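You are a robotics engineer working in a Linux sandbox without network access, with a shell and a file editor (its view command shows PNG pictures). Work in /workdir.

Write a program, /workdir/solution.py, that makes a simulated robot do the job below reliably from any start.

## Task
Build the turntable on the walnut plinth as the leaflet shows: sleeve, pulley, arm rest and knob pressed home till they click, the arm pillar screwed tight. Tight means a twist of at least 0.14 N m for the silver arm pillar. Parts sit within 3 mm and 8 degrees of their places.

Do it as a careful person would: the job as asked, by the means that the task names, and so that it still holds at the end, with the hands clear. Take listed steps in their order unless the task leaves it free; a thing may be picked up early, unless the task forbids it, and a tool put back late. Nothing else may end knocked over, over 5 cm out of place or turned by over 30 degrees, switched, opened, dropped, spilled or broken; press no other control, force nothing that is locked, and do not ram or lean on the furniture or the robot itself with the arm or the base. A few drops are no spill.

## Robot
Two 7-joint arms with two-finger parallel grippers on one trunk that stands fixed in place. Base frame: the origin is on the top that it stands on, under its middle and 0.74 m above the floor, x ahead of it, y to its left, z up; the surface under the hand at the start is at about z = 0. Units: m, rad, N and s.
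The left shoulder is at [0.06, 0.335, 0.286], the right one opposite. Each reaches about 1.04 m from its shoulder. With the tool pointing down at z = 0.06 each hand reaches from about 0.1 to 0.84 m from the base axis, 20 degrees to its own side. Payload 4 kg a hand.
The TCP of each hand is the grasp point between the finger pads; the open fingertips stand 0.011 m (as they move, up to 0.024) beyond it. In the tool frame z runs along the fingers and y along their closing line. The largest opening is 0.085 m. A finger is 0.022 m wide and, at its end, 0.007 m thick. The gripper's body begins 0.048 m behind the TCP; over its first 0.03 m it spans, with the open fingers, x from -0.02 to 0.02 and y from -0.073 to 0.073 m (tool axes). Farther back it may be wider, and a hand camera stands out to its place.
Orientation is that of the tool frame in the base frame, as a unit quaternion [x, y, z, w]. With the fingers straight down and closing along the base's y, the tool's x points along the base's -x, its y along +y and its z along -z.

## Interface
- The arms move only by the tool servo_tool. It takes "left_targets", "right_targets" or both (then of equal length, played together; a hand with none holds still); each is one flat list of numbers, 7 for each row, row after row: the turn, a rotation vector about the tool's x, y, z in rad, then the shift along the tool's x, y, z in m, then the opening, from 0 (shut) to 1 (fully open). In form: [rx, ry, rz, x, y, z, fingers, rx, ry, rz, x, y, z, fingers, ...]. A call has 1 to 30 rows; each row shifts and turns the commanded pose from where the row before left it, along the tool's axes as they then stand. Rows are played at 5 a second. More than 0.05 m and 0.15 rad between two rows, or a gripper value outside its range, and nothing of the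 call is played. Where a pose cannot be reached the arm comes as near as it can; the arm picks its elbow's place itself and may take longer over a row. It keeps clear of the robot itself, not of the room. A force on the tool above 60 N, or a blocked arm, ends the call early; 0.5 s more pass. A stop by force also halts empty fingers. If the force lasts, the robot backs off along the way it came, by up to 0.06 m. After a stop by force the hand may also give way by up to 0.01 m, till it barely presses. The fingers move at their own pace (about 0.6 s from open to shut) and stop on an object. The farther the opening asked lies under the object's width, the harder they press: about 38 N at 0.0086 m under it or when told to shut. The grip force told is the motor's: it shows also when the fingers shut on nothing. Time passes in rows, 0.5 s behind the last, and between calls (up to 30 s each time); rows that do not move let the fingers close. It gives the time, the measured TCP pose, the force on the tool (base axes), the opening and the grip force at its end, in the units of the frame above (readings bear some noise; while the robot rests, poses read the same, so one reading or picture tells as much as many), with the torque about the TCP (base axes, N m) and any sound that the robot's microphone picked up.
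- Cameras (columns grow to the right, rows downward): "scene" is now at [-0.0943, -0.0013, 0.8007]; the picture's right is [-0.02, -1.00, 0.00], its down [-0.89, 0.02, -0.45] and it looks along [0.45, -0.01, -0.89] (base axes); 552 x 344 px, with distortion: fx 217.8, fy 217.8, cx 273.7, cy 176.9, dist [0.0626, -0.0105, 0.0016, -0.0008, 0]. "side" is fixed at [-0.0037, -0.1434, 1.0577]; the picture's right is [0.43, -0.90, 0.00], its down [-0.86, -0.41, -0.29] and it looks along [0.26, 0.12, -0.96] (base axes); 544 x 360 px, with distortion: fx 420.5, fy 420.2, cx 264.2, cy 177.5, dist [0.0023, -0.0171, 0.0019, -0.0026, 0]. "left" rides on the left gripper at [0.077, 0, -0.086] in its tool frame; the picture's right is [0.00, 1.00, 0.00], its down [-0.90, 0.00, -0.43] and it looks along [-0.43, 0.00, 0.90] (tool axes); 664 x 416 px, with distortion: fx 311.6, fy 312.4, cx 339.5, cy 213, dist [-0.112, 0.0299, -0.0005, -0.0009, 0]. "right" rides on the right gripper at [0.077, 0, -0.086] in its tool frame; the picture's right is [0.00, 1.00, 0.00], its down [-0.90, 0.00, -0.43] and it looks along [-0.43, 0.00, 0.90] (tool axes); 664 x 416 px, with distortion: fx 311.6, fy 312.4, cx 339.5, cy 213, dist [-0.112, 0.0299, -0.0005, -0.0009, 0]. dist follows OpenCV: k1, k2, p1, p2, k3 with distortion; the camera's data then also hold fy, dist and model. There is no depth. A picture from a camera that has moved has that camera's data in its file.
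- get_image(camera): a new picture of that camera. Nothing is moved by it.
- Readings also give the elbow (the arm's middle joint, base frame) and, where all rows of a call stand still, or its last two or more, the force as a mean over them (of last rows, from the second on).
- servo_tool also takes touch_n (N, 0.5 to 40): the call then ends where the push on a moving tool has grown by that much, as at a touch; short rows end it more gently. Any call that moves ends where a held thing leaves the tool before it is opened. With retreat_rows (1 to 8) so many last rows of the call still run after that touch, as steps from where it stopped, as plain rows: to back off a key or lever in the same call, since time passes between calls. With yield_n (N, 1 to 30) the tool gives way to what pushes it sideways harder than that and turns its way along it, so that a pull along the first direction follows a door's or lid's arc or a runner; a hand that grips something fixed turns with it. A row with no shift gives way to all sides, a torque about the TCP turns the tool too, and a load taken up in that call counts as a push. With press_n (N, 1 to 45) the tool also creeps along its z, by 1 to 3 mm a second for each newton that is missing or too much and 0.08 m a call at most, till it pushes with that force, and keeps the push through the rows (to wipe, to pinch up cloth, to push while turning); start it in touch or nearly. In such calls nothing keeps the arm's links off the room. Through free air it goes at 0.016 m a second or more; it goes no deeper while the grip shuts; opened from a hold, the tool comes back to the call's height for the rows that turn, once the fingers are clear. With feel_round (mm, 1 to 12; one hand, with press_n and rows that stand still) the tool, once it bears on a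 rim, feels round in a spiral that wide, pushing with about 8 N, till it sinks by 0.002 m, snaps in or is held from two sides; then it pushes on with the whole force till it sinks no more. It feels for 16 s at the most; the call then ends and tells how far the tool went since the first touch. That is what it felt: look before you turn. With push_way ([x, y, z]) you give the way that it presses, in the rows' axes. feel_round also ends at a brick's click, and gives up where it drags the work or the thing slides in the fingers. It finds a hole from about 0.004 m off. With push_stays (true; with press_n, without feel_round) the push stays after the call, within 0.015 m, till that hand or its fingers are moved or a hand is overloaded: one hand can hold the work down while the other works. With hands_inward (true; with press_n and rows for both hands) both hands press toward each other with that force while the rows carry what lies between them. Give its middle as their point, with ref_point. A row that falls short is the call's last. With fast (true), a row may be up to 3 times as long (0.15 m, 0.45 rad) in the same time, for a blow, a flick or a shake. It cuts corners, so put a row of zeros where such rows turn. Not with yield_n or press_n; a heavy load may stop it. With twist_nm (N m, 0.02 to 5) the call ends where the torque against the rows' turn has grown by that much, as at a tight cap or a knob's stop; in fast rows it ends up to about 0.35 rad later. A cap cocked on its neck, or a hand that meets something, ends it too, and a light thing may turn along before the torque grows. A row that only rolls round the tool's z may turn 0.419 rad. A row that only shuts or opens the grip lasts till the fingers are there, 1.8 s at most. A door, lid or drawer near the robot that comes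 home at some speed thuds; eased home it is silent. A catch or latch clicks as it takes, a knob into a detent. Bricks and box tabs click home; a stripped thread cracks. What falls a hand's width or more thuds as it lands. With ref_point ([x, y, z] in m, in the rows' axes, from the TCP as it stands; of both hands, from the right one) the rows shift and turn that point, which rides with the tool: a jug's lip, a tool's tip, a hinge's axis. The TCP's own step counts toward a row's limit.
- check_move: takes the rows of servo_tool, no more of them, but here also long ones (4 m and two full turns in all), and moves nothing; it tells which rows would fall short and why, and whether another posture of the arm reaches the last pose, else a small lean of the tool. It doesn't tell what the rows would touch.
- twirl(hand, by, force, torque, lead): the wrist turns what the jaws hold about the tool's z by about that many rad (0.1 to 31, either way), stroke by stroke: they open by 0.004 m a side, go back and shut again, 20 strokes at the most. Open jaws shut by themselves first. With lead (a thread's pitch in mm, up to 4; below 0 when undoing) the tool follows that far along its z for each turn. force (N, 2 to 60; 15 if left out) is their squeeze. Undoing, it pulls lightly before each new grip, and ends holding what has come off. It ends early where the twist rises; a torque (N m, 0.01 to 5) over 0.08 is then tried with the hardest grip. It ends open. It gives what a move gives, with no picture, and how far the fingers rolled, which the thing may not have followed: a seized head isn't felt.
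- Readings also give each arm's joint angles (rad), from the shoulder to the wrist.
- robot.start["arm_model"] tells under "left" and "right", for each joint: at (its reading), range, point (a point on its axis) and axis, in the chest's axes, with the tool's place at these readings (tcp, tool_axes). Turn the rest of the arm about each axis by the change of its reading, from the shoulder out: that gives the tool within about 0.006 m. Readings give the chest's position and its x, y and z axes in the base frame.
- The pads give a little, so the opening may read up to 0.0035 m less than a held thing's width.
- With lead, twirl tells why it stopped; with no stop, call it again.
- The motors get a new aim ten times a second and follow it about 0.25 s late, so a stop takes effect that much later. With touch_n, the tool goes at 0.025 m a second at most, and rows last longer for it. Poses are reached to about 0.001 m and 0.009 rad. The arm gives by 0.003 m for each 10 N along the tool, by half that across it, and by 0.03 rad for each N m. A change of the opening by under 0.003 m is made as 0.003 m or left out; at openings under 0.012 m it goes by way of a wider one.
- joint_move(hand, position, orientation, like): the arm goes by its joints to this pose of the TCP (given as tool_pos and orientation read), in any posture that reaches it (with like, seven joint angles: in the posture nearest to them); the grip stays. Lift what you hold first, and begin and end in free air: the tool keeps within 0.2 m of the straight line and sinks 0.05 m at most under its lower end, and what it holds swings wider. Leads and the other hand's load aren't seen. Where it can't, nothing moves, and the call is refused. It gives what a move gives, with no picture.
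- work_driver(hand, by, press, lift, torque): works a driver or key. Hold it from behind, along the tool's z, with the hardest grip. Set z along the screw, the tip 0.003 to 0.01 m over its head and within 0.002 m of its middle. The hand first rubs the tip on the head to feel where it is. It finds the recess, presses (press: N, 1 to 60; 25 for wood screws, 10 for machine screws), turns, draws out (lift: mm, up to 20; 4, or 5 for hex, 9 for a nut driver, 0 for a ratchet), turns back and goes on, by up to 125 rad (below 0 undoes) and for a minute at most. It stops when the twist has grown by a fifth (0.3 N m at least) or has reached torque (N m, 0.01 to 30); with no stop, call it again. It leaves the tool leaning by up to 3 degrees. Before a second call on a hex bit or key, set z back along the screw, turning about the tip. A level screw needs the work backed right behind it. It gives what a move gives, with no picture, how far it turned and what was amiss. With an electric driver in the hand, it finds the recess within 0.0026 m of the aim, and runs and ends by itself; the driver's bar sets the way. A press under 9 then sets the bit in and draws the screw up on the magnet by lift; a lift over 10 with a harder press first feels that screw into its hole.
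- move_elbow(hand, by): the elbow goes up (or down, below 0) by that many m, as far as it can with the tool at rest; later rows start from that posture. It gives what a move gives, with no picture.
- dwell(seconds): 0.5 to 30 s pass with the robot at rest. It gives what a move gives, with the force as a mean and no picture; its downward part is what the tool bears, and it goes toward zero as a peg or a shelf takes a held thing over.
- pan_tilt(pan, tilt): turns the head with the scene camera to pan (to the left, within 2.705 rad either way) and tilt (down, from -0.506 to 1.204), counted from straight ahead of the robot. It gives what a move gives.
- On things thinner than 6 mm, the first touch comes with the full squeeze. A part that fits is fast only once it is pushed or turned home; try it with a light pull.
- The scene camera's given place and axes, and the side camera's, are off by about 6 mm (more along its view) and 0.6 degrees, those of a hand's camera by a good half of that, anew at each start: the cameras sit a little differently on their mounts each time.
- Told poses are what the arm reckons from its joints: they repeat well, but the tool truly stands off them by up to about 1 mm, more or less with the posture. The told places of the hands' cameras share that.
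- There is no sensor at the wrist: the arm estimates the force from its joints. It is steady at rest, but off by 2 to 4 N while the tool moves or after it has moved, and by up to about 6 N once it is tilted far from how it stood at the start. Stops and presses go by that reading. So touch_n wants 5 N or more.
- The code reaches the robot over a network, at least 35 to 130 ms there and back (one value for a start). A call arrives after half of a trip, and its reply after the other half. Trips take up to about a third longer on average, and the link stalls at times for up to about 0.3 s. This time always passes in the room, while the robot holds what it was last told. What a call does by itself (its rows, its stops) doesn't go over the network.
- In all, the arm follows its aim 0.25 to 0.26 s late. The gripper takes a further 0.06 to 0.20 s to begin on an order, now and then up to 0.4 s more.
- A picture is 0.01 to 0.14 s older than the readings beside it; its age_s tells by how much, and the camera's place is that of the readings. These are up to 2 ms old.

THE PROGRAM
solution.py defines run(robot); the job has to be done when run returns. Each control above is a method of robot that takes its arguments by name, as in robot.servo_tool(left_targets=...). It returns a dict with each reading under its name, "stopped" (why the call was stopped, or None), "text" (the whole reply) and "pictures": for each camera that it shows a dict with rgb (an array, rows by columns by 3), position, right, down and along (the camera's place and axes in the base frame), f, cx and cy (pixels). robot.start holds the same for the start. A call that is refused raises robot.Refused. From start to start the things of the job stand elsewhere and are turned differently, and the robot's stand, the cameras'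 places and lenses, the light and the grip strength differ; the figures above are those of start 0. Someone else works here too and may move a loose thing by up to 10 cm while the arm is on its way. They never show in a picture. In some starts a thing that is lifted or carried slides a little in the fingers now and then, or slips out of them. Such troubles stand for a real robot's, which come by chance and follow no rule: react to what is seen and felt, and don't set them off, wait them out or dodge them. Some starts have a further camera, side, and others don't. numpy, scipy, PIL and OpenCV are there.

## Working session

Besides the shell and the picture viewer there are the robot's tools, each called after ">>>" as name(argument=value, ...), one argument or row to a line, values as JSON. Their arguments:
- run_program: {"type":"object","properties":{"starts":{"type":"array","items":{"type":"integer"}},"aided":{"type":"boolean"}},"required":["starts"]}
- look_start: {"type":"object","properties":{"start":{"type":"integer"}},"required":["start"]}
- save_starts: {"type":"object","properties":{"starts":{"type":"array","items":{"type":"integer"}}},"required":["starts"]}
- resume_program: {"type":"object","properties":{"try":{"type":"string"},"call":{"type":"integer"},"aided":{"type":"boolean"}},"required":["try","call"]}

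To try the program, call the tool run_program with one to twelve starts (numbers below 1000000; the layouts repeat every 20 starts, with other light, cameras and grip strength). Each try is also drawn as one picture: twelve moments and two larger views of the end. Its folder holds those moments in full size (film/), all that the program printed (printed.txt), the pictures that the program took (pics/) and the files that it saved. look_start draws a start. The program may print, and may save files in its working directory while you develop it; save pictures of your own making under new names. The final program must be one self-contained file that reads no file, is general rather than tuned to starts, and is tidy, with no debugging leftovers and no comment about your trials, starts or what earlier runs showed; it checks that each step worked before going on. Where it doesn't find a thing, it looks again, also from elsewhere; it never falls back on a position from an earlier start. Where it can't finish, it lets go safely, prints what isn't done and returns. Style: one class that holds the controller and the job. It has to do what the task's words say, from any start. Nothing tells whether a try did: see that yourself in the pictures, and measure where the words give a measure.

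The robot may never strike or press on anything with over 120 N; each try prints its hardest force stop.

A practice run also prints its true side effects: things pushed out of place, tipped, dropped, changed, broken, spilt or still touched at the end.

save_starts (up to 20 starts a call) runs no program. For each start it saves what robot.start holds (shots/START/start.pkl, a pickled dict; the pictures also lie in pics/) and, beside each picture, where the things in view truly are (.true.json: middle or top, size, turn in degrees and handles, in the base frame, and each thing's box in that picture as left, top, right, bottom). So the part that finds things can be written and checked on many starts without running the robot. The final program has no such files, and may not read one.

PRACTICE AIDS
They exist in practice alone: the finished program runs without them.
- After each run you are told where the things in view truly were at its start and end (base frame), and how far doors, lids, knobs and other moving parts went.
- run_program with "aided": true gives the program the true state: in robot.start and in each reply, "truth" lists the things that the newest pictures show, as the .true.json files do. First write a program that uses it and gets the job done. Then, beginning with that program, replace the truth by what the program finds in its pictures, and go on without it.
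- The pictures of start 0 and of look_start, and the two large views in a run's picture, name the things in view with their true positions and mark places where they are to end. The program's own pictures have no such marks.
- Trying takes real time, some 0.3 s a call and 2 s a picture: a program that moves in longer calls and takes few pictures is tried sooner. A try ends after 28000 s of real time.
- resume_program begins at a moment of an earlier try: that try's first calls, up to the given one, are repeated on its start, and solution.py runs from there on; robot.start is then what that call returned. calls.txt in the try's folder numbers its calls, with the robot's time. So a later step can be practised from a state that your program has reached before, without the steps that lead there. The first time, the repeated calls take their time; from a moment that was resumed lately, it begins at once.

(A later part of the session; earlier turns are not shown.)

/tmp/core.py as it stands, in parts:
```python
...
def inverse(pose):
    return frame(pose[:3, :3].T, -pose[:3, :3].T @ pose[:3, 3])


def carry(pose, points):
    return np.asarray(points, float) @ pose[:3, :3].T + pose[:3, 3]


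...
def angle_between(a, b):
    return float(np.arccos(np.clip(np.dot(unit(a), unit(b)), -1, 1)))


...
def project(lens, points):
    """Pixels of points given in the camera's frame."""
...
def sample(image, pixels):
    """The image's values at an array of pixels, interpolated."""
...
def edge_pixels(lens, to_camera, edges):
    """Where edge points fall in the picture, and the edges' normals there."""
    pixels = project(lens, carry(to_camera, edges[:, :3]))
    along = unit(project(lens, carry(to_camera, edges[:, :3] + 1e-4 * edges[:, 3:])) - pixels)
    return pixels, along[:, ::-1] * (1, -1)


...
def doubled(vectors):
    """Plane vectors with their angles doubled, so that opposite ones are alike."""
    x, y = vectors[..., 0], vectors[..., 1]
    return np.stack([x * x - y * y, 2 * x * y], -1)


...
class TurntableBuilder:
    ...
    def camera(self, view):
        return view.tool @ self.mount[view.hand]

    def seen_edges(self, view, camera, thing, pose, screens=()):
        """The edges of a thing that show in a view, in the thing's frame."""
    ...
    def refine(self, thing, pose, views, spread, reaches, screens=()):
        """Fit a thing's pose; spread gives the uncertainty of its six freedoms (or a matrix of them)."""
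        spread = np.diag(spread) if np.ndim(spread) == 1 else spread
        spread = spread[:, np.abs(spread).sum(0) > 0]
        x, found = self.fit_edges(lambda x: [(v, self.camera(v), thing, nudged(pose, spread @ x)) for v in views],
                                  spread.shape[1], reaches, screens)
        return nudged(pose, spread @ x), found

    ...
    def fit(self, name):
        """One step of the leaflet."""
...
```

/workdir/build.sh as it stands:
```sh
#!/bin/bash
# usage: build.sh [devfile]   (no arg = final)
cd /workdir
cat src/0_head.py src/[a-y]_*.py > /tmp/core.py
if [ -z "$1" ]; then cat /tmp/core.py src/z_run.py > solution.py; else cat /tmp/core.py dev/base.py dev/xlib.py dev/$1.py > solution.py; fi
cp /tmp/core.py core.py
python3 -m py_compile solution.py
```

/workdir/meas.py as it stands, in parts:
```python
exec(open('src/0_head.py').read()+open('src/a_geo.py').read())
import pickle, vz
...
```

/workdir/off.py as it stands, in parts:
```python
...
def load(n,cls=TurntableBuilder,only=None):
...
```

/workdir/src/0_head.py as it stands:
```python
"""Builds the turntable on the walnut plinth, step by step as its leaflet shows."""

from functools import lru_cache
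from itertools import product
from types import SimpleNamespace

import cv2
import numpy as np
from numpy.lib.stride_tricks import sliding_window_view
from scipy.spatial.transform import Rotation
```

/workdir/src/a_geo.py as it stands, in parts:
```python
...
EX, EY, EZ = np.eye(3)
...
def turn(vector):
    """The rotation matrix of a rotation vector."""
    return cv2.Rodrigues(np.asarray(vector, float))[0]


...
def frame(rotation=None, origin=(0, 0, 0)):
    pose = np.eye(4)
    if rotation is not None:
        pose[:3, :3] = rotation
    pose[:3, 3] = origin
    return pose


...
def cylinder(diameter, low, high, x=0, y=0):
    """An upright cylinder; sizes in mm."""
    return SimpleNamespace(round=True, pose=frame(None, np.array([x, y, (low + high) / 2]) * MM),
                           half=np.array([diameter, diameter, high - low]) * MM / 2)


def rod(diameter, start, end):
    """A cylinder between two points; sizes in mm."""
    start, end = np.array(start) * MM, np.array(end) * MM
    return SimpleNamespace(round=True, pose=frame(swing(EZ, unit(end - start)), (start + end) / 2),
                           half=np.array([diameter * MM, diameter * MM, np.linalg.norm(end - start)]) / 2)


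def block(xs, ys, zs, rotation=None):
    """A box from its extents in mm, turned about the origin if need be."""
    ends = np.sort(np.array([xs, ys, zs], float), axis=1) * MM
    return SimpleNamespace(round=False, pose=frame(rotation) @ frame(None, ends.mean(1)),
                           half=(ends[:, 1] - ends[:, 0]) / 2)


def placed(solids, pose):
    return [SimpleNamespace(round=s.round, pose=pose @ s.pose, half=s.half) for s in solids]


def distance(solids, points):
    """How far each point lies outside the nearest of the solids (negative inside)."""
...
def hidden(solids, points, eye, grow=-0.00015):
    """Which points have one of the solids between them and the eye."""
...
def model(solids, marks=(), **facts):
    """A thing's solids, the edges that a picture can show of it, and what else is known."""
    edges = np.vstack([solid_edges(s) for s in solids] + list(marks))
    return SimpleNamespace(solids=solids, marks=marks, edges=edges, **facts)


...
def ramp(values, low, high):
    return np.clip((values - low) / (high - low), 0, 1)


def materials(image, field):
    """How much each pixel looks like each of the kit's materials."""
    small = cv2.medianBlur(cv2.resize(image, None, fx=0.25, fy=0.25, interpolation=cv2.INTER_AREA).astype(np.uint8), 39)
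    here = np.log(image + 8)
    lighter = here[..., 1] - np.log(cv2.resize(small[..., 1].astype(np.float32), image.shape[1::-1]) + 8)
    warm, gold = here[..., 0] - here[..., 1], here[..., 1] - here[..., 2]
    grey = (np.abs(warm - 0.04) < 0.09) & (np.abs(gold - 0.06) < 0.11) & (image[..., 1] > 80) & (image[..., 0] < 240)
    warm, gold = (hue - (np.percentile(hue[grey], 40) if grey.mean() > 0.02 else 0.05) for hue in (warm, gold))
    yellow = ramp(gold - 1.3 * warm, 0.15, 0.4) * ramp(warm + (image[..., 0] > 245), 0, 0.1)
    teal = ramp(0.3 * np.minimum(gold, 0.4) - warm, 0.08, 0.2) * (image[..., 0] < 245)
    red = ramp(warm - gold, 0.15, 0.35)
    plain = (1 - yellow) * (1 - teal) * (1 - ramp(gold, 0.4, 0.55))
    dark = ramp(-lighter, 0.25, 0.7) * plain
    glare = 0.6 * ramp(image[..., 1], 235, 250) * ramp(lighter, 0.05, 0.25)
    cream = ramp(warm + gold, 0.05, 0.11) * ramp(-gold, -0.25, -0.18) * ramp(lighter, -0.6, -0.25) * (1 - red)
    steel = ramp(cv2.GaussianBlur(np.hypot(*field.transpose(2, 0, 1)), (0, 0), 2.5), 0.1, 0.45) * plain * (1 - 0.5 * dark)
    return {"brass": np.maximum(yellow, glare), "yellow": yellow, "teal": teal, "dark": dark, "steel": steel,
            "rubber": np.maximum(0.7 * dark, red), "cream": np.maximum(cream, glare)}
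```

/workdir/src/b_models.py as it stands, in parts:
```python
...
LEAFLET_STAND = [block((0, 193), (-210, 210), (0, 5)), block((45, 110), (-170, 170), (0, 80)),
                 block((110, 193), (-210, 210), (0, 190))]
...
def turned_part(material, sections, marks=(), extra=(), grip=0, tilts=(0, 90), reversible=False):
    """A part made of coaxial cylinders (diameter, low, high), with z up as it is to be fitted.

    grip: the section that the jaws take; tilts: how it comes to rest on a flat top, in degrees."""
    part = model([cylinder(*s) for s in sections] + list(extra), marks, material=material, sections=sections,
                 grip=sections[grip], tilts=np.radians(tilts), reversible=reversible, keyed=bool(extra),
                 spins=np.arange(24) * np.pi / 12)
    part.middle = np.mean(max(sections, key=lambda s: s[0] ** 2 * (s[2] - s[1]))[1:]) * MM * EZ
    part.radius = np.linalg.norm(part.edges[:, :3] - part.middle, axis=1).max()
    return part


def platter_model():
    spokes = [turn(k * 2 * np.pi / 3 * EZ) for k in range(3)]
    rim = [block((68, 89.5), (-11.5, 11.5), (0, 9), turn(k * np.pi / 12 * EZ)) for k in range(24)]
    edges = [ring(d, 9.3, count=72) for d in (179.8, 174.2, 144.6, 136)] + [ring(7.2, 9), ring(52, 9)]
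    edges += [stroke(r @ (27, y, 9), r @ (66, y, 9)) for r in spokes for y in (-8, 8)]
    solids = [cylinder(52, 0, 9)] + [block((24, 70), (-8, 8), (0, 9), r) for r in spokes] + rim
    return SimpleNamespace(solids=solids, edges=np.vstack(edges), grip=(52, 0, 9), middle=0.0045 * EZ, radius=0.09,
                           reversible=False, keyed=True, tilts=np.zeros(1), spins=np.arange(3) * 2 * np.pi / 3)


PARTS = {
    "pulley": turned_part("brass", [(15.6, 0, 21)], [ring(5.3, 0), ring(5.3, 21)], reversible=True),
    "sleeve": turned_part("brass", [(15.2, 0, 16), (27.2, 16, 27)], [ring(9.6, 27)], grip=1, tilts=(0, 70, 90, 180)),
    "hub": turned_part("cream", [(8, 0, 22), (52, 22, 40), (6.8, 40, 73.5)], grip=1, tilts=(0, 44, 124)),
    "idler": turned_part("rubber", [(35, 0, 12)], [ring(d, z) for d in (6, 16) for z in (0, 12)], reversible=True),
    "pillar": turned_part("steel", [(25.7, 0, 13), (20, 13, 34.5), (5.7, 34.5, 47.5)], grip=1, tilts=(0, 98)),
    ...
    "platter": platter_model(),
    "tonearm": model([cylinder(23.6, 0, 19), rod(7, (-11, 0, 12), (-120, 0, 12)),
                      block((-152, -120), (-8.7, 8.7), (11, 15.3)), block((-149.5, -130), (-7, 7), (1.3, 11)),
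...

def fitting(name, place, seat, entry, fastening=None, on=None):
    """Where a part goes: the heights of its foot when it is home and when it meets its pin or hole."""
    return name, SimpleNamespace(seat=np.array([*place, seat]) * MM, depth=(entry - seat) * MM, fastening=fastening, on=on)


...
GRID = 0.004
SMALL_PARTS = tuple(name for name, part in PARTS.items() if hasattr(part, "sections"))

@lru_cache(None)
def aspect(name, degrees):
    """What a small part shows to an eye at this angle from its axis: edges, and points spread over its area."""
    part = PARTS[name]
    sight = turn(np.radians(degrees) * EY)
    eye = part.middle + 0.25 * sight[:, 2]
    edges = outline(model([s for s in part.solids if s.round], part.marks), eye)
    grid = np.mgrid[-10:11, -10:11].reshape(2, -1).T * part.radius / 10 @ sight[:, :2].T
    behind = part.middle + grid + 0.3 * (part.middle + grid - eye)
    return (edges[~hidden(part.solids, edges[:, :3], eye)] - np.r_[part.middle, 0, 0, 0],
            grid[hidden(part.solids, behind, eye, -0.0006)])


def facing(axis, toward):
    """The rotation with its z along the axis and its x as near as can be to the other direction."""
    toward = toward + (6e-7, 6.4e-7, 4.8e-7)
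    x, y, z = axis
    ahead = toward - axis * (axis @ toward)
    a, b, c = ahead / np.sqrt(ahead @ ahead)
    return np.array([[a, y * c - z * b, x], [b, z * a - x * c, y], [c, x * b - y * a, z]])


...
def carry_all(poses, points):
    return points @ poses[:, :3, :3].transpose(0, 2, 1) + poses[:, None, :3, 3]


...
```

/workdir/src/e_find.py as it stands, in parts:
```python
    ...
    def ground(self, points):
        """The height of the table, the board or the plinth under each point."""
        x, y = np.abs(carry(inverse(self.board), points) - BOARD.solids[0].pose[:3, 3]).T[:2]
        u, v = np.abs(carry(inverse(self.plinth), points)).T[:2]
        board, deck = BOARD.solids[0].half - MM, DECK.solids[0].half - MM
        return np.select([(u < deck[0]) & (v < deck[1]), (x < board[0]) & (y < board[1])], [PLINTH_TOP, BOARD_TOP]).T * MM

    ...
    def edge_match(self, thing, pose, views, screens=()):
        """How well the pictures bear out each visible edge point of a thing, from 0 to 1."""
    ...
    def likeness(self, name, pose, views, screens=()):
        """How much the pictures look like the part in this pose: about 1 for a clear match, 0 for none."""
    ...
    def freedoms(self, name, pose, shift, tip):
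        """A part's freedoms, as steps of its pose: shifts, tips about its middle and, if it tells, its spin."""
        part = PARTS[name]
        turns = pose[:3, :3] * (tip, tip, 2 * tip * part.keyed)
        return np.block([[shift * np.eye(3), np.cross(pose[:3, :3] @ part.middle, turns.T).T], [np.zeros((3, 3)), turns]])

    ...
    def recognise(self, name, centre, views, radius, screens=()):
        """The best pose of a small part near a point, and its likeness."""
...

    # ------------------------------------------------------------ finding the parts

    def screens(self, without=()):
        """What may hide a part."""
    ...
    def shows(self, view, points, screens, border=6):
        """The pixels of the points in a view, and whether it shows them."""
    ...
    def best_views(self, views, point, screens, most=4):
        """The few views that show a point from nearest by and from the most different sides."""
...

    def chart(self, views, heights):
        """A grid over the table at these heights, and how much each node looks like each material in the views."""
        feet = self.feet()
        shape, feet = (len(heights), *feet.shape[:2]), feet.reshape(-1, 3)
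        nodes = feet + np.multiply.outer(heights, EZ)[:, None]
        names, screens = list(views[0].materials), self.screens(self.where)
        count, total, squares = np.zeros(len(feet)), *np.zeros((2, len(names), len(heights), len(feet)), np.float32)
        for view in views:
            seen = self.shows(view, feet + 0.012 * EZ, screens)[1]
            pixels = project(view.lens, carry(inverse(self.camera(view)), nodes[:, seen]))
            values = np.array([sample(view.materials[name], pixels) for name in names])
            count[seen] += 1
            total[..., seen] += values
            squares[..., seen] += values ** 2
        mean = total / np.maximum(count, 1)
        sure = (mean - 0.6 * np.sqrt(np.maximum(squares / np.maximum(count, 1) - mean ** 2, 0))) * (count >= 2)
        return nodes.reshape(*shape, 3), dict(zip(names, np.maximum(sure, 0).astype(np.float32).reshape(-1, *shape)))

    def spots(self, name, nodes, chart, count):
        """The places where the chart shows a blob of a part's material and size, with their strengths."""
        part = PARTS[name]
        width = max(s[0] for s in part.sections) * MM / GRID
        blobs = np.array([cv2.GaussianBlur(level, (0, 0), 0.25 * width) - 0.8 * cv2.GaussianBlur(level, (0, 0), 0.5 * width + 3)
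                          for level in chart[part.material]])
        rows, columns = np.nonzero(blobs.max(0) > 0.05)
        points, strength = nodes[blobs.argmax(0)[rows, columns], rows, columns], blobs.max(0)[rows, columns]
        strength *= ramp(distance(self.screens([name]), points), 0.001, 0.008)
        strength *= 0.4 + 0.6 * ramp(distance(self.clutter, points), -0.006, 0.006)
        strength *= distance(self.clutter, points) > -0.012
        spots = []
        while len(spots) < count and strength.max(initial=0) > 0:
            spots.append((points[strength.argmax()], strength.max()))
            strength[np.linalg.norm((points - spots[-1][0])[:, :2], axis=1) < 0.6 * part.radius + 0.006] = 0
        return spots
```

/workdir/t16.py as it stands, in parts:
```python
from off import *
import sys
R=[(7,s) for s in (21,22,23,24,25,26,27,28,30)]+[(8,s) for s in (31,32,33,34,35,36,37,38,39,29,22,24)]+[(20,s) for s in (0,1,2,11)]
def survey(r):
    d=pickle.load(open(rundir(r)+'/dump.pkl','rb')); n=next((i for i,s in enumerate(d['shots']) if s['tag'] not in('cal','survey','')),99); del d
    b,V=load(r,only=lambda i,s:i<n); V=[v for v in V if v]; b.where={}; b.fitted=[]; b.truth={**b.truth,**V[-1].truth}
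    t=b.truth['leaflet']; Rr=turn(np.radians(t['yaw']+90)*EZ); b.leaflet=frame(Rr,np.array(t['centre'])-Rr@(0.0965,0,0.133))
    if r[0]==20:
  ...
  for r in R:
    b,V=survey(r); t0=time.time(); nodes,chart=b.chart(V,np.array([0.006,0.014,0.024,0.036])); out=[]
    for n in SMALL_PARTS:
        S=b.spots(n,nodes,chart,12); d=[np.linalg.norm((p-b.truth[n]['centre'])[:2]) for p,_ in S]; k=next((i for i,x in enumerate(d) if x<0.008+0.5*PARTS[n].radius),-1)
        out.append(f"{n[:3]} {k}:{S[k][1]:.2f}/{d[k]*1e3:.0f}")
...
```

View /workdir/v/a.png

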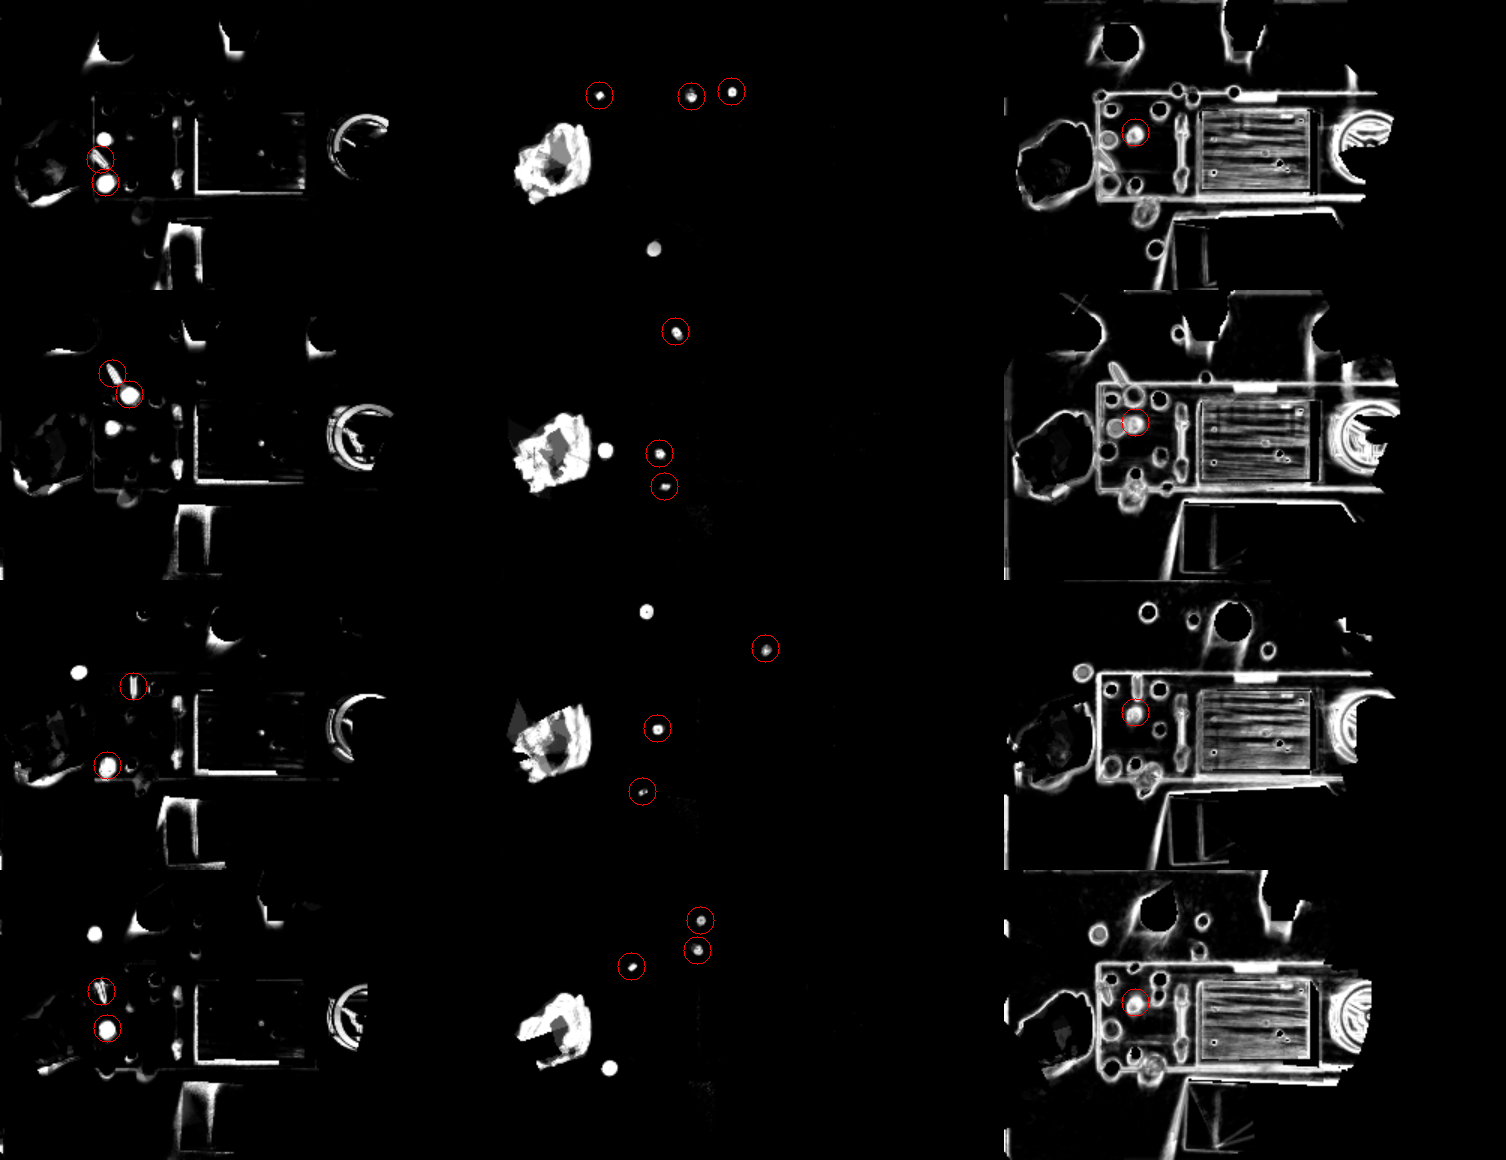

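```bash
cd /workdir; python3 - <<'E'
p='src/b_models.py'; s=open(p).read()
s=s.replace('''    return SimpleNamespace(solids=solids, edges=np.vstack(edges), grip=(52, 0, 9), middle=0.0045 * EZ, radius=0.09,
                           reversible=False, keyed=True, tilts=np.zeros(1), spins=np.arange(3) * 2 * np.pi / 3)
''','''    return SimpleNamespace(solids=solids, edges=np.vstack(edges), material="dark", coloured=rim, grip=(52, 0, 9),
                           middle=0.0045 * EZ, radius=0.09, reversible=False, keyed=True, tilts=np.zeros(1),
                           spins=np.arange(3) * 2 * np.pi / 3)


def tonearm_model():
    dark = [cylinder(23.6, 0, 19), block((-152, -120), (-8.7, 8.7), (11, 15.3)), block((-149.5, -130), (-7, 7), (1.3, 11)),
            block((11, 40), (-6.6, 6.6), (3, 7))]
    return model(dark + [rod(7, (-11, 0, 12), (-120, 0, 12)), cylinder(5.6, 7, 23.5, 29.2)], material="dark", coloured=dark,
                 grip=(23.6, 0, 19), middle=np.array([-0.056, 0, 0.012]), radius=0.097, reversible=False, keyed=True,
                 tilts=np.zeros(1), spins=np.zeros(1))
''')
a=s.index('    "tonearm": model('); b=s.index('}\n\n\ndef fitting')
s=s[:a]+'    "tonearm": tonearm_model(),\n'+s[b:]
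s=s.replace("    part.middle = np.mean(","    part.coloured = part.solids\n    part.middle = np.mean(")
s=s.replace('''def facing(axis''','''@lru_cache(None)
def footprints(name):
    """For each way that a part may rest: its turn, and a filter that picks its footprint out of a chart."""
    part, filters = PARTS[name], []
    half = int(part.radius / GRID) + 4
    grid = np.mgrid[-half:half + 1, -half:half + 1, :1].reshape(3, -1).T * GRID
    for tilt in np.unique(np.minimum(part.tilts, np.pi - part.tilts).round(3)):
        for yaw in np.arange(0, 2 * np.pi, 0.08 if name == "tonearm" else 0.4 if tilt else 7):
            rotation = turn(yaw * EZ) @ turn(tilt * EY)
            solids = placed(part.coloured, frame(rotation, -rotation @ part.middle))
            inside, near, around = (hidden(solids, grid - 0.2 * EZ, 20 * EZ, grow) for grow in (0, 0.003, 0.011))
            around &= ~near
            filters.append((rotation, (inside / inside.sum() - around / around.sum()).reshape(2 * half + 1, -1)))
    return filters


def facing(axis''')
open(p,'w').write(s)

p='src/a_geo.py'; s=open(p).read()
s=s.replace("0.1, 0.45) * plain * (1 - 0.5 * dark)\n","0.1, 0.45) * plain * (1 - 0.5 * dark)\n    neutral = 1 - ramp(warm + gold, 0.15, 0.4)\n")
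s=s.replace('"steel": steel,','"steel": steel, "bright": steel * neutral * (1 - dark),')
open(p,'w').write(s)

p='src/e_find.py'; s=open(p).read()
s=s[:s.index('    def spots(self')]+'''    def spots(self, name, nodes, chart, count):
        """The places where the chart shows a part's material in the shape of its footprint: point, turn and strength."""
        part, filters = PARTS[name], footprints(name)
        levels = chart["bright" if name == "pillar" else part.material]
        score = np.array([[cv2.filter2D(level, -1, kernel) for _, kernel in filters] for level in levels])
        score = score.reshape(-1, *levels.shape[1:])
        rows, columns = np.nonzero(score.max(0) > 0.08)
        level, way = np.divmod(score.argmax(0)[rows, columns], len(filters))
        points, strength = nodes[level, rows, columns], score.max(0)[rows, columns]
        if name in SMALL_PARTS:
            strength *= ramp(distance(self.screens([name]) + placed(LEAFLET_STAND[1:], self.leaflet), points), 0.001, 0.006)
            strength *= ramp(distance(self.clutter, points), -0.02, 0.004)
        spots = []
        while len(spots) < count and strength.max(initial=0) > 0.08:
            k = strength.argmax()
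            spots.append(SimpleNamespace(point=points[k], turn=filters[way[k]][0], strength=strength[k]))
            strength[np.linalg.norm((points - points[k])[:, :2], axis=1) < min(0.6 * part.radius + 0.006, 0.03)] = 0
        return spots
'''
open(p,'w').write(s)
s=open('t16.py').read()
s=s.replace("for n in SMALL_PARTS:","for n in PARTS:").replace("for p,_ in S]","for p in [s.point for s in S]]").replace("S[k][1]","S[k].strength").replace('out.append(f"{n[:3]} {k}:{S[k].strength:.2f}/{d[k]*1e3:.0f}")','out.append(f"{n[:3]} {k}:{S[k].strength*100:.0f}/{d[k]*1e3:.0f}" if S else n)').replace("0.008+0.5*PARTS[n].radius","0.008+0.3*min(.04,PARTS[n].radius)")
open('t16.py','w').write(s)
E
./build.sh a1; python3 t16.py
```

```text
(7, 21) 12 [  35. -530.] pul 2:78/1 sle 2:73/8 hub 0:68/1 idl 0:72/3 pil -1:53/386 kno 0:98/0 res 0:79/3 cou 0:87/1 ada 0:72/10 wei 0:96/1 pla -1:9/363 ton 3:52/4 6
(7, 22) 9 [  35. -525.] pul 1:81/4 sle 1:78/9 hub 0:69/3 idl 0:66/2 pil -1:54/421 knob res 0:78/0 cou 2:72/4 ada 0:100/1 wei 0:87/4 pla 0:12/4 ton 0:67/3 5
(7, 23) 13 [  35. -525.] pul 1:71/2 sle 3:62/2 hub 0:91/0 idl 0:69/2 pil -1:54/63 kno 0:92/2 res 6:61/3 cou 0:76/3 ada 0:94/1 wei 0:90/1 pla 0:24/10 ton 2:52/9 6
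(7, 24) 12 [  35. -525.] pul 1:90/4 sle 2:67/2 hub 0:93/2 idl 0:72/3 pil -1:48/262 kno 0:95/3 res -1:57/264 cou 0:82/1 ada 0:75/2 wei 0:95/3 pla 0:19/11 ton 2:57/9 6
(7, 25) 13 [  35. -530.] pul 1:78/2 sle 2:64/3 hub 0:70/5 idl 0:71/2 pil -1:54/611 kno 0:96/2 res 0:78/6 cou 0:73/1 ada 0:92/2 wei 0:91/3 pla 0:26/4 ton 3:54/9 6
(7, 26) 13 [  35. -530.] pul 2:69/2 sle 1:80/0 hub 0:83/3 idl 0:66/2 pil -1:51/385 kno 0:99/1 res 3:66/2 cou 0:83/1 ada 0:94/3 wei 0:95/2 pla 0:24/10 ton 0:68/3 6
(7, 27) 12 [  10. -535.] pul 2:67/4 sle 1:68/3 hub 0:92/2 idl 0:72/1 pil -1:51/315 kno 0:64/1 res -1:56/499 cou 3:57/2 ada 0:97/2 wei 0:94/1 pla 0:13/11 ton 0:62/10 6
(7, 28) 12 [  30. -530.] pul 0:74/1 sle 4:59/2 hub 0:74/4 idl 0:72/3 pil -1:49/267 kno 0:94/3 res -1:54/411 cou 1:68/2 ada 0:99/2 wei 1:80/9 pla -1:9/522 ton 0:54/10 6
(7, 30) 13 [  35. -530.] pul 0:95/1 sle 1:79/3 hub 0:78/3 idl 0:72/1 pil -1:39/549 kno 0:92/3 res 3:67/5 cou -1:42/603 ada 0:96/2 wei 0:90/3 pla -1:9/599 ton 2:48/4 6
(8, 31) 12 [  35. -530.] pul 3:72/4 sle 2:70/3 hub 0:95/1 idl 0:72/3 pil -1:49/480 kno 0:94/2 res 4:64/2 cou 0:84/2 ada 0:77/2 wei 9:55/3 pla -1:9/482 ton 0:55/4 5
(8, 32) 13 [  35. -530.] pul 0:84/2 sle 5:50/1 hub 1:64/2 idl 0:74/2 pil -1:45/554 kno 0:90/2 res 1:71/2 cou 2:60/2 ada 0:96/0 wei 1:71/4 pla 0:20/10 ton 1:57/9 6
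(8, 33) 13 [  35. -530.] pul 0:87/3 sle 10:42/2 hub 0:83/3 idl 0:72/2 pil -1:56/280 kno 0:83/3 res 0:82/3 cou 3:54/1 ada 0:98/1 wei 0:94/3 pla 3:13/13 ton 1:58/7 6
(8, 34) 13 [  35. -525.] pul 0:83/2 sle 1:66/2 hub 0:93/1 idl 0:74/2 pil -1:46/420 kno 0:82/1 res -1:60/454 cou 5:59/3 ada 0:96/4 wei 0:96/2 pla 0:19/8 ton 1:59/9 6
(8, 35) 13 [  35. -530.] pul 0:77/1 sle 5:55/2 hub 0:68/7 idl 0:63/1 pil -1:44/250 kno 0:74/3 res 3:67/11 cou 1:69/1 ada 0:96/1 wei 0:92/5 pla 0:15/6 ton 0:59/10 6
(8, 36) 13 [  35. -525.] pul 7:57/3 sle 5:50/2 hub 0:85/3 idl 0:78/3 pil -1:45/378 kno 0:96/0 res -1:64/357 cou 1:77/2 ada 0:92/2 wei 1:83/1 pla 1:15/6 ton 1:59/9 6
(8, 37) 13 [  35. -525.] pul -1:51/94 sle 1:77/2 hub 0:92/2 idl 0:74/4 pil -1:46/386 kno 0:92/2 res 1:70/5 cou 2:67/1 ada 0:94/2 wei 1:75/4 pla 0:25/11 ton 0:65/3 6
(8, 38) 13 [  35. -525.] pul 0:92/0 sle 2:58/1 hub 0:94/2 idl 0:70/2 pil -1:47/357 kno 0:92/2 res 1:78/3 cou 1:69/3 ada 1:59/4 wei 0:89/2 pla 0:27/4 ton 3:53/9 6
(8, 39) 13 [  40. -530.] pul 1:68/2 sle 3:59/2 hub 0:67/8 idl 0:65/4 pil -1:52/556 kno 0:71/2 res 0:78/5 cou 0:79/1 ada 0:91/2 wei 0:88/3 pla 0:30/5 ton 2:55/3 6
(8, 29) 13 [  35. -530.] pul 1:73/3 sle 5:46/2 hub 0:67/4 idl 0:69/1 pil -1:46/645 kno 0:92/1 res 0:83/4 cou 0:73/3 ada 0:92/2 wei 1:88/3 pla 0:26/6 ton 0:55/9 6
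(8, 22) 13 [  35. -530.] pul 0:85/3 sle 4:70/9 hub 0:80/3 idl 0:68/4 pil -1:54/455 kno 0:78/2 res 1:77/1 cou 1:72/2 ada 0:99/1 wei 0:80/6 pla 3:11/4 ton 0:61/3 6
(8, 24) 13 [  35. -525.] pul 0:94/2 sle 0:76/2 hub 0:90/2 idl 0:76/3 pil -1:49/327 kno 0:94/3 res 4:67/8 cou 2:73/1 ada 0:73/2 wei 0:96/3 pla 0:12/8 ton 1:58/9 5
(20, 0) 25 [  30. -530.] pul 1:66/3 sle 2:60/2 hub 0:92/1 idl 0:72/0 pil -1:44/295 kno 0:85/1 res 1:72/2 cou 0:68/2 ada 0:73/2 wei 1:76/5 pla 0:31/8 ton 0:58/9 7
(20, 1) 22 [  40. -535.] pul 2:77/1 sle 3:61/2 hub 1:66/1 idl 0:68/1 pil -1:54/708 kno 0:100/0 res 0:77/3 cou 0:81/1 ada 1:72/6 wei 0:94/1 pla 0:18/8 ton 0:56/3 7
(20, 2) 25 [  35. -530.] pul 0:78/3 sle 2:68/4 hub 1:51/3 idl 0:65/2 pil -1:49/212 kno 0:82/1 res 3:64/5 cou 3:68/2 ada 0:98/1 wei 0:80/6 pla 0:31/9 ton 0:60/9 7
(20, 11) 22 [  35. -525.] pul 2:71/3 sle 1:76/3 hub 0:65/1 idl 0:69/1 pil -1:50/639 kno 0:81/1 res 4:60/3 cou 3:61/1 ada 0:82/2 wei 4:57/6 pla 0:24/8 ton 0:55/4 6
```

```bash
cd /workdir; sed -i 's|(inside / inside.sum() - around / around.sum())|(inside / inside.sum() - 1.6 * around / around.sum())|' src/b_models.py; ./build.sh a1; cat > t17.py <<'E'
from t16 import *
ims=[]
for r in [(7,24),(7,28),(8,36),(8,33)]:
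    b,V=survey(r); nodes,chart=b.chart(V,np.array([0.006,0.014,0.024,0.036]))
    for m,ns in (('dark',('rest',)),('brass',('sleeve',)),('bright',('pillar',))):
        im=cv2.cvtColor(cv2.resize((chart[m][:3].max(0)*255).astype(np.uint8),None,fx=1.5,fy=1.5),cv2.COLOR_GRAY2BGR)
        def at(p): x,y,_=carry(inverse(b.board),p); return (int((y+.67)/GRID*1.5),int((x+.4)/GRID*1.5))
        for n in ns:
            cv2.circle(im,at(b.truth[n]['centre']),14,(0,0,255))
            for k,s in enumerate(b.spots(n,nodes,chart,6)): cv2.putText(im,f'{k}:{s.strength*100:.0f}',at(s.point),0,0.4,(0,255,0))
        ims.append(im)
cv2.imwrite('v/a.png',grid(ims,3))
E
python3 t17.py
```

```text
(no output)
```

View /workdir/v/a.png

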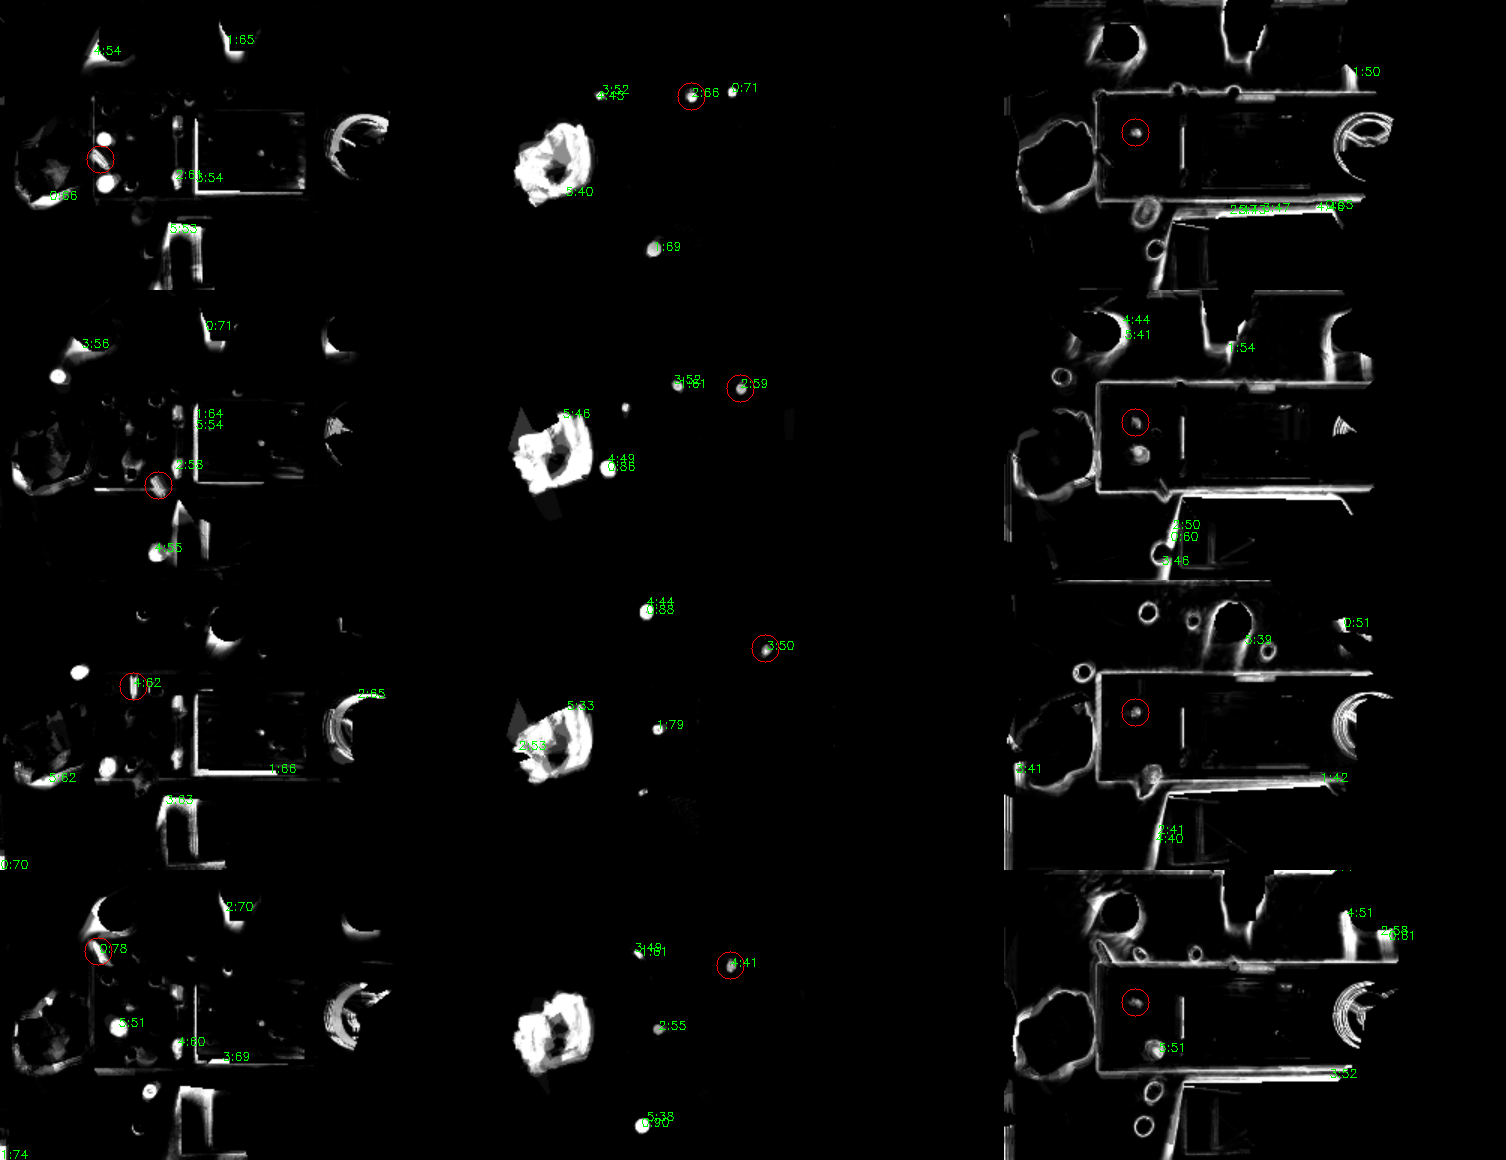

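```bash
cd /workdir; python3 - <<'E'
p='src/a_geo.py'; s=open(p).read()
s=s.replace("    neutral = 1 - ramp(warm + gold, 0.15, 0.4)\n","""    busy = cv2.GaussianBlur(np.hypot(*field.transpose(2, 0, 1)), (0, 0), 4) - np.linalg.norm(cv2.GaussianBlur(field, (0, 0), 4), axis=-1)
""")
s=s.replace('"bright": steel * neutral * (1 - dark),','"glint": ramp(busy, 0.05, 0.3) * plain * (1 - 0.5 * dark),')
open(p,'w').write(s)
p='src/e_find.py'; s=open(p).read()
s=s.replace('"bright" if','"glint" if')
s=s.replace('''            strength *= ramp(distance(self.screens([name]) + placed(LEAFLET_STAND[1:], self.leaflet), points), 0.001, 0.006)
            strength *= ramp(distance(self.clutter, points), -0.02, 0.004)
''','''            gap = np.minimum(distance(self.screens([name]) + placed(LEAFLET_STAND[1:], self.leaflet), points),
                             distance(self.clutter, points) + 0.012)
            strength *= 0.6 * ramp(gap, 0.001, 0.005) + 0.4 * ramp(gap, 0.008, 0.025)
''')
open(p,'w').write(s)
E
./build.sh a1; cat > t17.py <<'E'
from t16 import *
ALL=pickle.load(open('all.pkl','rb')); ORDER="adapter knob hub idler platter weight tonearm sleeve counterweight pulley rest pillar".split()
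for k in list(ALL)[int(sys.argv[1])::2]:
    r=ALL[k]['run']; b,V=survey(r); t0=time.time(); nodes,chart=b.chart(V,np.array([0.006,0.014,0.024,0.036])); out=[]
    for n in ORDER:
        S=b.spots(n,nodes,chart,15); c=carry(ALL[k]['where'][n],PARTS[n].middle); d=[np.linalg.norm((s.point-c)[:2]) for s in S]; j=next((i for i,x in enumerate(d) if x<0.008+0.3*min(.04,PARTS[n].radius)),-1)
        out.append(f"{n[:3]} {j}:{S[j].strength*100:.0f}/{d[j]*1e3:.0f}" if S else n); b.where[n]=ALL[k]['where'][n]
    print(k,len(V),*out,round(time.time()-t0))
E
export OMP_NUM_THREADS=1 OPENBLAS_NUM_THREADS=1; python3 t17.py 0 > e0.txt & python3 t17.py 1; wait; cat e0.txt
```

```text
3 13 ada 0:94/1 kno 0:92/3 hub 0:91/0 idl 0:67/2 pla 0:21/8 wei 0:85/1 ton 0:49/9 sle 1:61/2 cou 0:71/3 pul 0:69/2 res 0:53/1 pil 2:42/3 6
6 13 ada 0:90/3 kno 0:99/0 hub 0:82/3 idl 0:63/2 pla 0:21/13 wei 0:93/2 ton 0:65/4 sle 0:79/1 cou 0:80/1 pul 0:65/2 res 1:64/2 pil 2:42/10 5
8 12 ada 0:99/2 kno 0:93/2 hub 0:73/6 idl 0:69/2 pla -1:8/562 wei 0:73/9 ton 0:52/9 sle 2:59/2 cou 0:64/3 pul 0:74/2 res 1:48/6 pil 2:46/11 6
0 13 ada 0:90/3 kno 0:83/4 hub 0:66/2 idl 0:63/2 pla -1:8/382 wei 0:65/7 ton 0:58/9 sle 0:49/3 cou 0:45/1 pul 0:58/2 res 0:69/10 pil 2:38/15 6
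12 13 ada 0:96/1 kno 0:89/2 hub 3:44/2 idl 0:74/2 pla 0:17/10 wei 0:68/5 ton 0:55/9 sle 2:49/1 cou 1:59/3 pul 0:80/2 res 0:66/2 pil 2:50/6 6
14 13 ada 0:95/2 kno 0:82/1 hub 0:93/1 idl 0:73/5 pla 0:16/8 wei 0:95/2 ton 0:57/9 sle 0:66/2 cou 1:58/2 pul 0:79/2 res 2:47/3 pil 4:34/11 6
16 13 ada 0:92/2 kno 0:95/1 hub 0:82/4 idl 0:77/4 pla 0:14/4 wei 0:77/1 ton 0:55/9 sle 2:50/1 cou 0:76/2 pul 1:56/2 res 1:62/0 pil 2:45/3 6
18 13 ada 1:58/2 kno 0:92/3 hub 0:93/1 idl 0:69/2 pla 0:24/4 wei 0:85/2 ton 0:49/9 sle 1:57/1 cou 1:65/3 pul 0:87/1 res 0:75/2 pil 1:53/8 6
9 13 ada 0:89/3 kno 0:92/2 hub 0:65/3 idl 0:64/1 pla 0:23/4 wei 0:83/2 ton 0:52/9 sle 1:46/1 cou 0:70/2 pul 0:71/2 res 1:61/5 pil 0:46/9 5
4 13 ada 0:73/2 kno 0:92/3 hub 0:87/2 idl 0:75/3 pla 0:10/7 wei 0:94/2 ton 0:55/9 sle 0:76/2 cou 1:71/0 pul 0:91/2 res 1:59/6 pil 0:56/6 5
1 12 ada 0:71/3 kno 0:98/0 hub 0:67/2 idl 0:70/3 pla -1:8/719 wei 0:95/1 ton 1:50/4 sle 1:70/4 cou 0:85/1 pul 0:78/1 res 0:74/2 pil 1:47/13 6
5 13 ada 0:92/1 kno 0:96/3 hub 0:69/1 idl 0:67/2 pla 0:23/4 wei 0:87/3 ton 0:51/9 sle 1:63/3 cou 0:68/2 pul 0:74/1 res 0:76/5 pil 2:48/6 5
7 12 ada 0:95/2 kno 0:64/3 hub 0:91/1 idl 0:70/0 pla 0:12/11 wei 0:92/1 ton 0:60/9 sle 0:64/1 cou 0:55/2 pul 0:65/1 res 2:47/6 pil 2:35/7 6
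10 13 ada 0:96/2 kno 0:92/3 hub 0:77/3 idl 0:72/2 pla -1:8/466 wei 0:86/3 ton 0:45/4 sle 0:79/10 cou 2:36/4 pul 0:93/1 res 0:64/4 pil 1:47/7 6
11 12 ada 0:76/1 kno 0:94/1 hub 0:94/1 idl 0:71/3 pla -1:8/653 wei 3:52/3 ton 0:52/4 sle 1:70/3 cou 0:83/2 pul 2:50/4 res 2:55/2 pil 1:52/7 6
13 13 ada 0:98/1 kno 0:82/2 hub 0:82/3 idl 0:71/2 pla 3:10/11 wei 0:93/2 ton 0:54/7 sle 5:41/3 cou 2:54/1 pul 0:83/3 res 0:78/3 pil 0:52/6 6
15 13 ada 0:95/1 kno 0:74/2 hub 0:67/2 idl 0:61/1 pla 0:13/8 wei 0:90/5 ton 0:57/9 sle 2:44/7 cou 0:69/1 pul 0:77/1 res 0:63/9 pil 4:42/6 6
17 13 ada 0:94/2 kno 0:91/2 hub 0:90/3 idl 0:72/4 pla 0:23/11 wei 0:65/4 ton 0:63/4 sle 0:77/3 cou 0:67/1 pul 14:22/3 res 0:65/6 pil 2:44/6 6
19 13 ada 0:88/2 kno 0:71/3 hub 0:67/5 idl 0:61/4 pla 0:27/4 wei 0:86/3 ton 0:53/4 sle 1:58/4 cou 0:72/1 pul 0:66/2 res 0:72/5 pil 1:55/6 6
2 13 ada 0:99/1 kno 0:78/2 hub 0:80/3 idl 0:66/3 pla 4:10/4 wei 0:78/6 ton 0:58/4 sle 1:66/8 cou 0:72/2 pul 0:77/1 res 0:69/1 pil 2:43/7 5
```

```bash
cd /workdir; python3 - <<'E'
p='src/e_find.py'; s=open(p).read()
s=s.replace("names, screens = list(views[0].materials), self.screens(self.where)","names, screens = list(views[0].materials), self.screens(self.where) + self.clutter")
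s=s.replace('''    def chart(self, views, heights):
        """A grid over the table at these heights, and how much each node looks like each material in the views."""
        feet = self.feet()
''','''    def chart(self, views):
        """A grid at a few heights over the table, and how much each node looks like each material in the views."""
        feet, heights = self.feet(), np.array([0.006, 0.014, 0.024, 0.036])
''')
s=s.replace('''    # ------------------------------------------------------------ finding the parts
''','''    def best_of(self, thing, poses, views, screens):
        """Of many poses near one another, the one whose edges the pictures show best."""
        score, middle = np.zeros(len(poses)), poses[len(poses) // 2]
        for view in views:
            to_camera = inverse(self.camera(view))
            edges = self.seen_edges(view, self.camera(view), thing, middle, screens)[::2]
            if len(edges):
                pixels = project(view.lens, carry_all(to_camera @ poses, edges[:, :3]))
                normals = edge_pixels(view.lens, to_camera @ middle, edges)[1]
                score += (sample(cv2.GaussianBlur(view.field, (0, 0), 1), pixels) * doubled(normals)).sum((1, 2))
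        return poses[score.argmax()]

    def recognise_large(self, name, spot, views, screens):
        """The best pose of the platter or the tonearm near a spot, and its likeness."""
        part, shifts, fits = PARTS[name], np.linspace(-0.015, 0.015, 13), []
        middle = np.r_[spot.point[:2], self.ground(spot.point) + part.middle[2]]
        for turned in (spot.turn, turn(np.pi * EZ) @ spot.turn)[:1 + (name == "tonearm")]:
            turns = [turn(yaw * EZ) @ turned for yaw in (np.linspace(-0.12, 0.12, 7) if name == "tonearm" else [0])]
            poses = np.array([frame(rotation, middle + (x, y, z) - rotation @ part.middle)
                              for rotation, z, x, y in product(turns, np.linspace(0, 0.012, 3), shifts, shifts)])
            pose = self.best_of(part, poses, views, screens)
            if name == "platter":
                pose = max((pose @ frame(turn(spin * EZ)) for spin in np.arange(0, 2 * np.pi / 3, 0.05)),
                           key=lambda p: (self.edge_match(part, p, views, screens) - 0.2).sum())
            pose = self.refine(part, pose, views, self.freedoms(name, pose, 0.002, 0.02), (4, 3, 2, 2), screens)[0]
            fits.append((pose, self.likeness(name, pose, views, screens)))
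        return max(fits, key=lambda fit: fit[1])

    # ------------------------------------------------------------ finding the parts
''')
s+='''
    def try_spot(self, name, spot, views):
        """A part's best pose at a spot, and the credit that the views give it."""
        part, screens = PARTS[name], self.screens([name])
        if name in SMALL_PARTS:
            views = self.best_views(views, spot.point, screens + self.clutter[2:], 3)
            if len(views) > 1:
                return self.recognise(name, spot.point, views, 0.006 + 0.25 * part.radius, screens)
            return frame(spot.turn, spot.point - spot.turn @ part.middle), 0.0
        points = spot.point + (part.edges[::5, :3] - part.middle) @ spot.turn.T
        views = sorted(views, key=lambda view: -self.shows(view, points, screens)[1].sum()
                       / np.linalg.norm(self.camera(view)[:3, 3] - spot.point))
        return self.recognise_large(name, spot, views[:4], screens)
'''
open(p,'w').write(s)
s=open('t16.py').read(); s=s.replace(",np.array([0.006,0.014,0.024,0.036])",""); open('t16.py','w').write(s)
E
./build.sh a1; cat > t17.py <<'E'
from t16 import *
ALL=pickle.load(open('all.pkl','rb')); ORDER=[g.split() for g in "adapter knob hub idler platter,weight tonearm,sleeve counterweight pulley,rest pillar".split(',')]
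RES={}
for k in list(ALL)[int(sys.argv[1])::2]:
    r=ALL[k]['run']; b,V=survey(r); t0=time.time(); nodes,chart=b.chart(V); out=[]
    for g in ORDER:
      for n in g:
        S=b.spots(n,nodes,chart,2 if n in('adapter','knob','idler') else 6); F=[b.try_spot(n,s,V) for s in S]; RES[k,n]=list(zip(S,F))
        c=carry(ALL[k]['where'][n],PARTS[n].middle); d=[np.linalg.norm(carry(p,PARTS[n].middle)-c) for p,_ in F]
        good=[(l,x,angle_between(p[:3,2],ALL[k]['where'][n][:3,2])) for (p,l),x in zip(F,d) if x<0.012]; bad=[l for (p,l),x in zip(F,d) if x>=0.012]
        l,x,a=max(good) if good else (-1,0,0); a=np.degrees(min(a,np.pi-a) if PARTS[n].reversible else a)
        if l<0.5 or l<max(bad,default=0)+0.2 or x>0.003 or a>10: out.append(f"{n[:3]} {l:.2f}/{max(bad,default=0):.2f} {x*1e3:.0f}mm {a:.0f}°;")
      for n in g: b.where[n]=ALL[k]['where'][n]
    print(k,*out,round(time.time()-t0),flush=True)
pickle.dump(RES,open(f'/tmp/res{sys.argv[1]}.pkl','wb'))
E
export OMP_NUM_THREADS=1 OPENBLAS_NUM_THREADS=1; python3 t17.py 0 > e0.txt & python3 t17.py 1; wait; cat e0.txt
```

```text
3 54
6 56
8 pla -1.00/-0.25 0mm 0°; res 0.25/0.21 5mm 11°; 59
0 kno 0.77/-0.07 4mm 0°; hub 0.43/0.38 2mm 2°; pla -1.00/-0.18 0mm 0°; wei 0.48/0.24 0mm 0°; ton 0.44/0.01 1mm 1°; cou 0.41/0.28 4mm 13°; pil 0.38/0.14 8mm 1°; 65
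12 69
14 res 0.32/0.37 1mm 180°; 50
16 68
18 ada -1.00/0.17 0mm 0°; 65
9 64
Still running in the background as job /tmp/bash_jobs.1000/392f91d60836 (pid 5251).
```

```bash
cat /tmp/bash_jobs.1000/392f91d60836/stdout
```

```text
3 54
6 56
8 pla -1.00/-0.25 0mm 0°; res 0.25/0.21 5mm 11°; 59
0 kno 0.77/-0.07 4mm 0°; hub 0.43/0.38 2mm 2°; pla -1.00/-0.18 0mm 0°; wei 0.48/0.24 0mm 0°; ton 0.44/0.01 1mm 1°; cou 0.41/0.28 4mm 13°; pil 0.38/0.14 8mm 1°; 65
12 69
14 res 0.32/0.37 1mm 180°; 50
16 68
18 ada -1.00/0.17 0mm 0°; 65
9 64
4 68
1 pla -1.00/-0.08 0mm 0°; 59
5 68
7 68
10 pla -1.00/-0.26 0mm 0°; cou -1.00/0.54 0mm 0°; res 0.48/0.17 7mm 179°; 70
11 pla -1.00/-0.19 0mm 0°; pul -1.00/0.34 0mm 0°; 57
13 sle -1.00/0.37 0mm 0°; cou -1.00/0.32 0mm 0°; 62
15 58
17 wei 0.45/0.11 1mm 0°; 61
19 68
2 58
```

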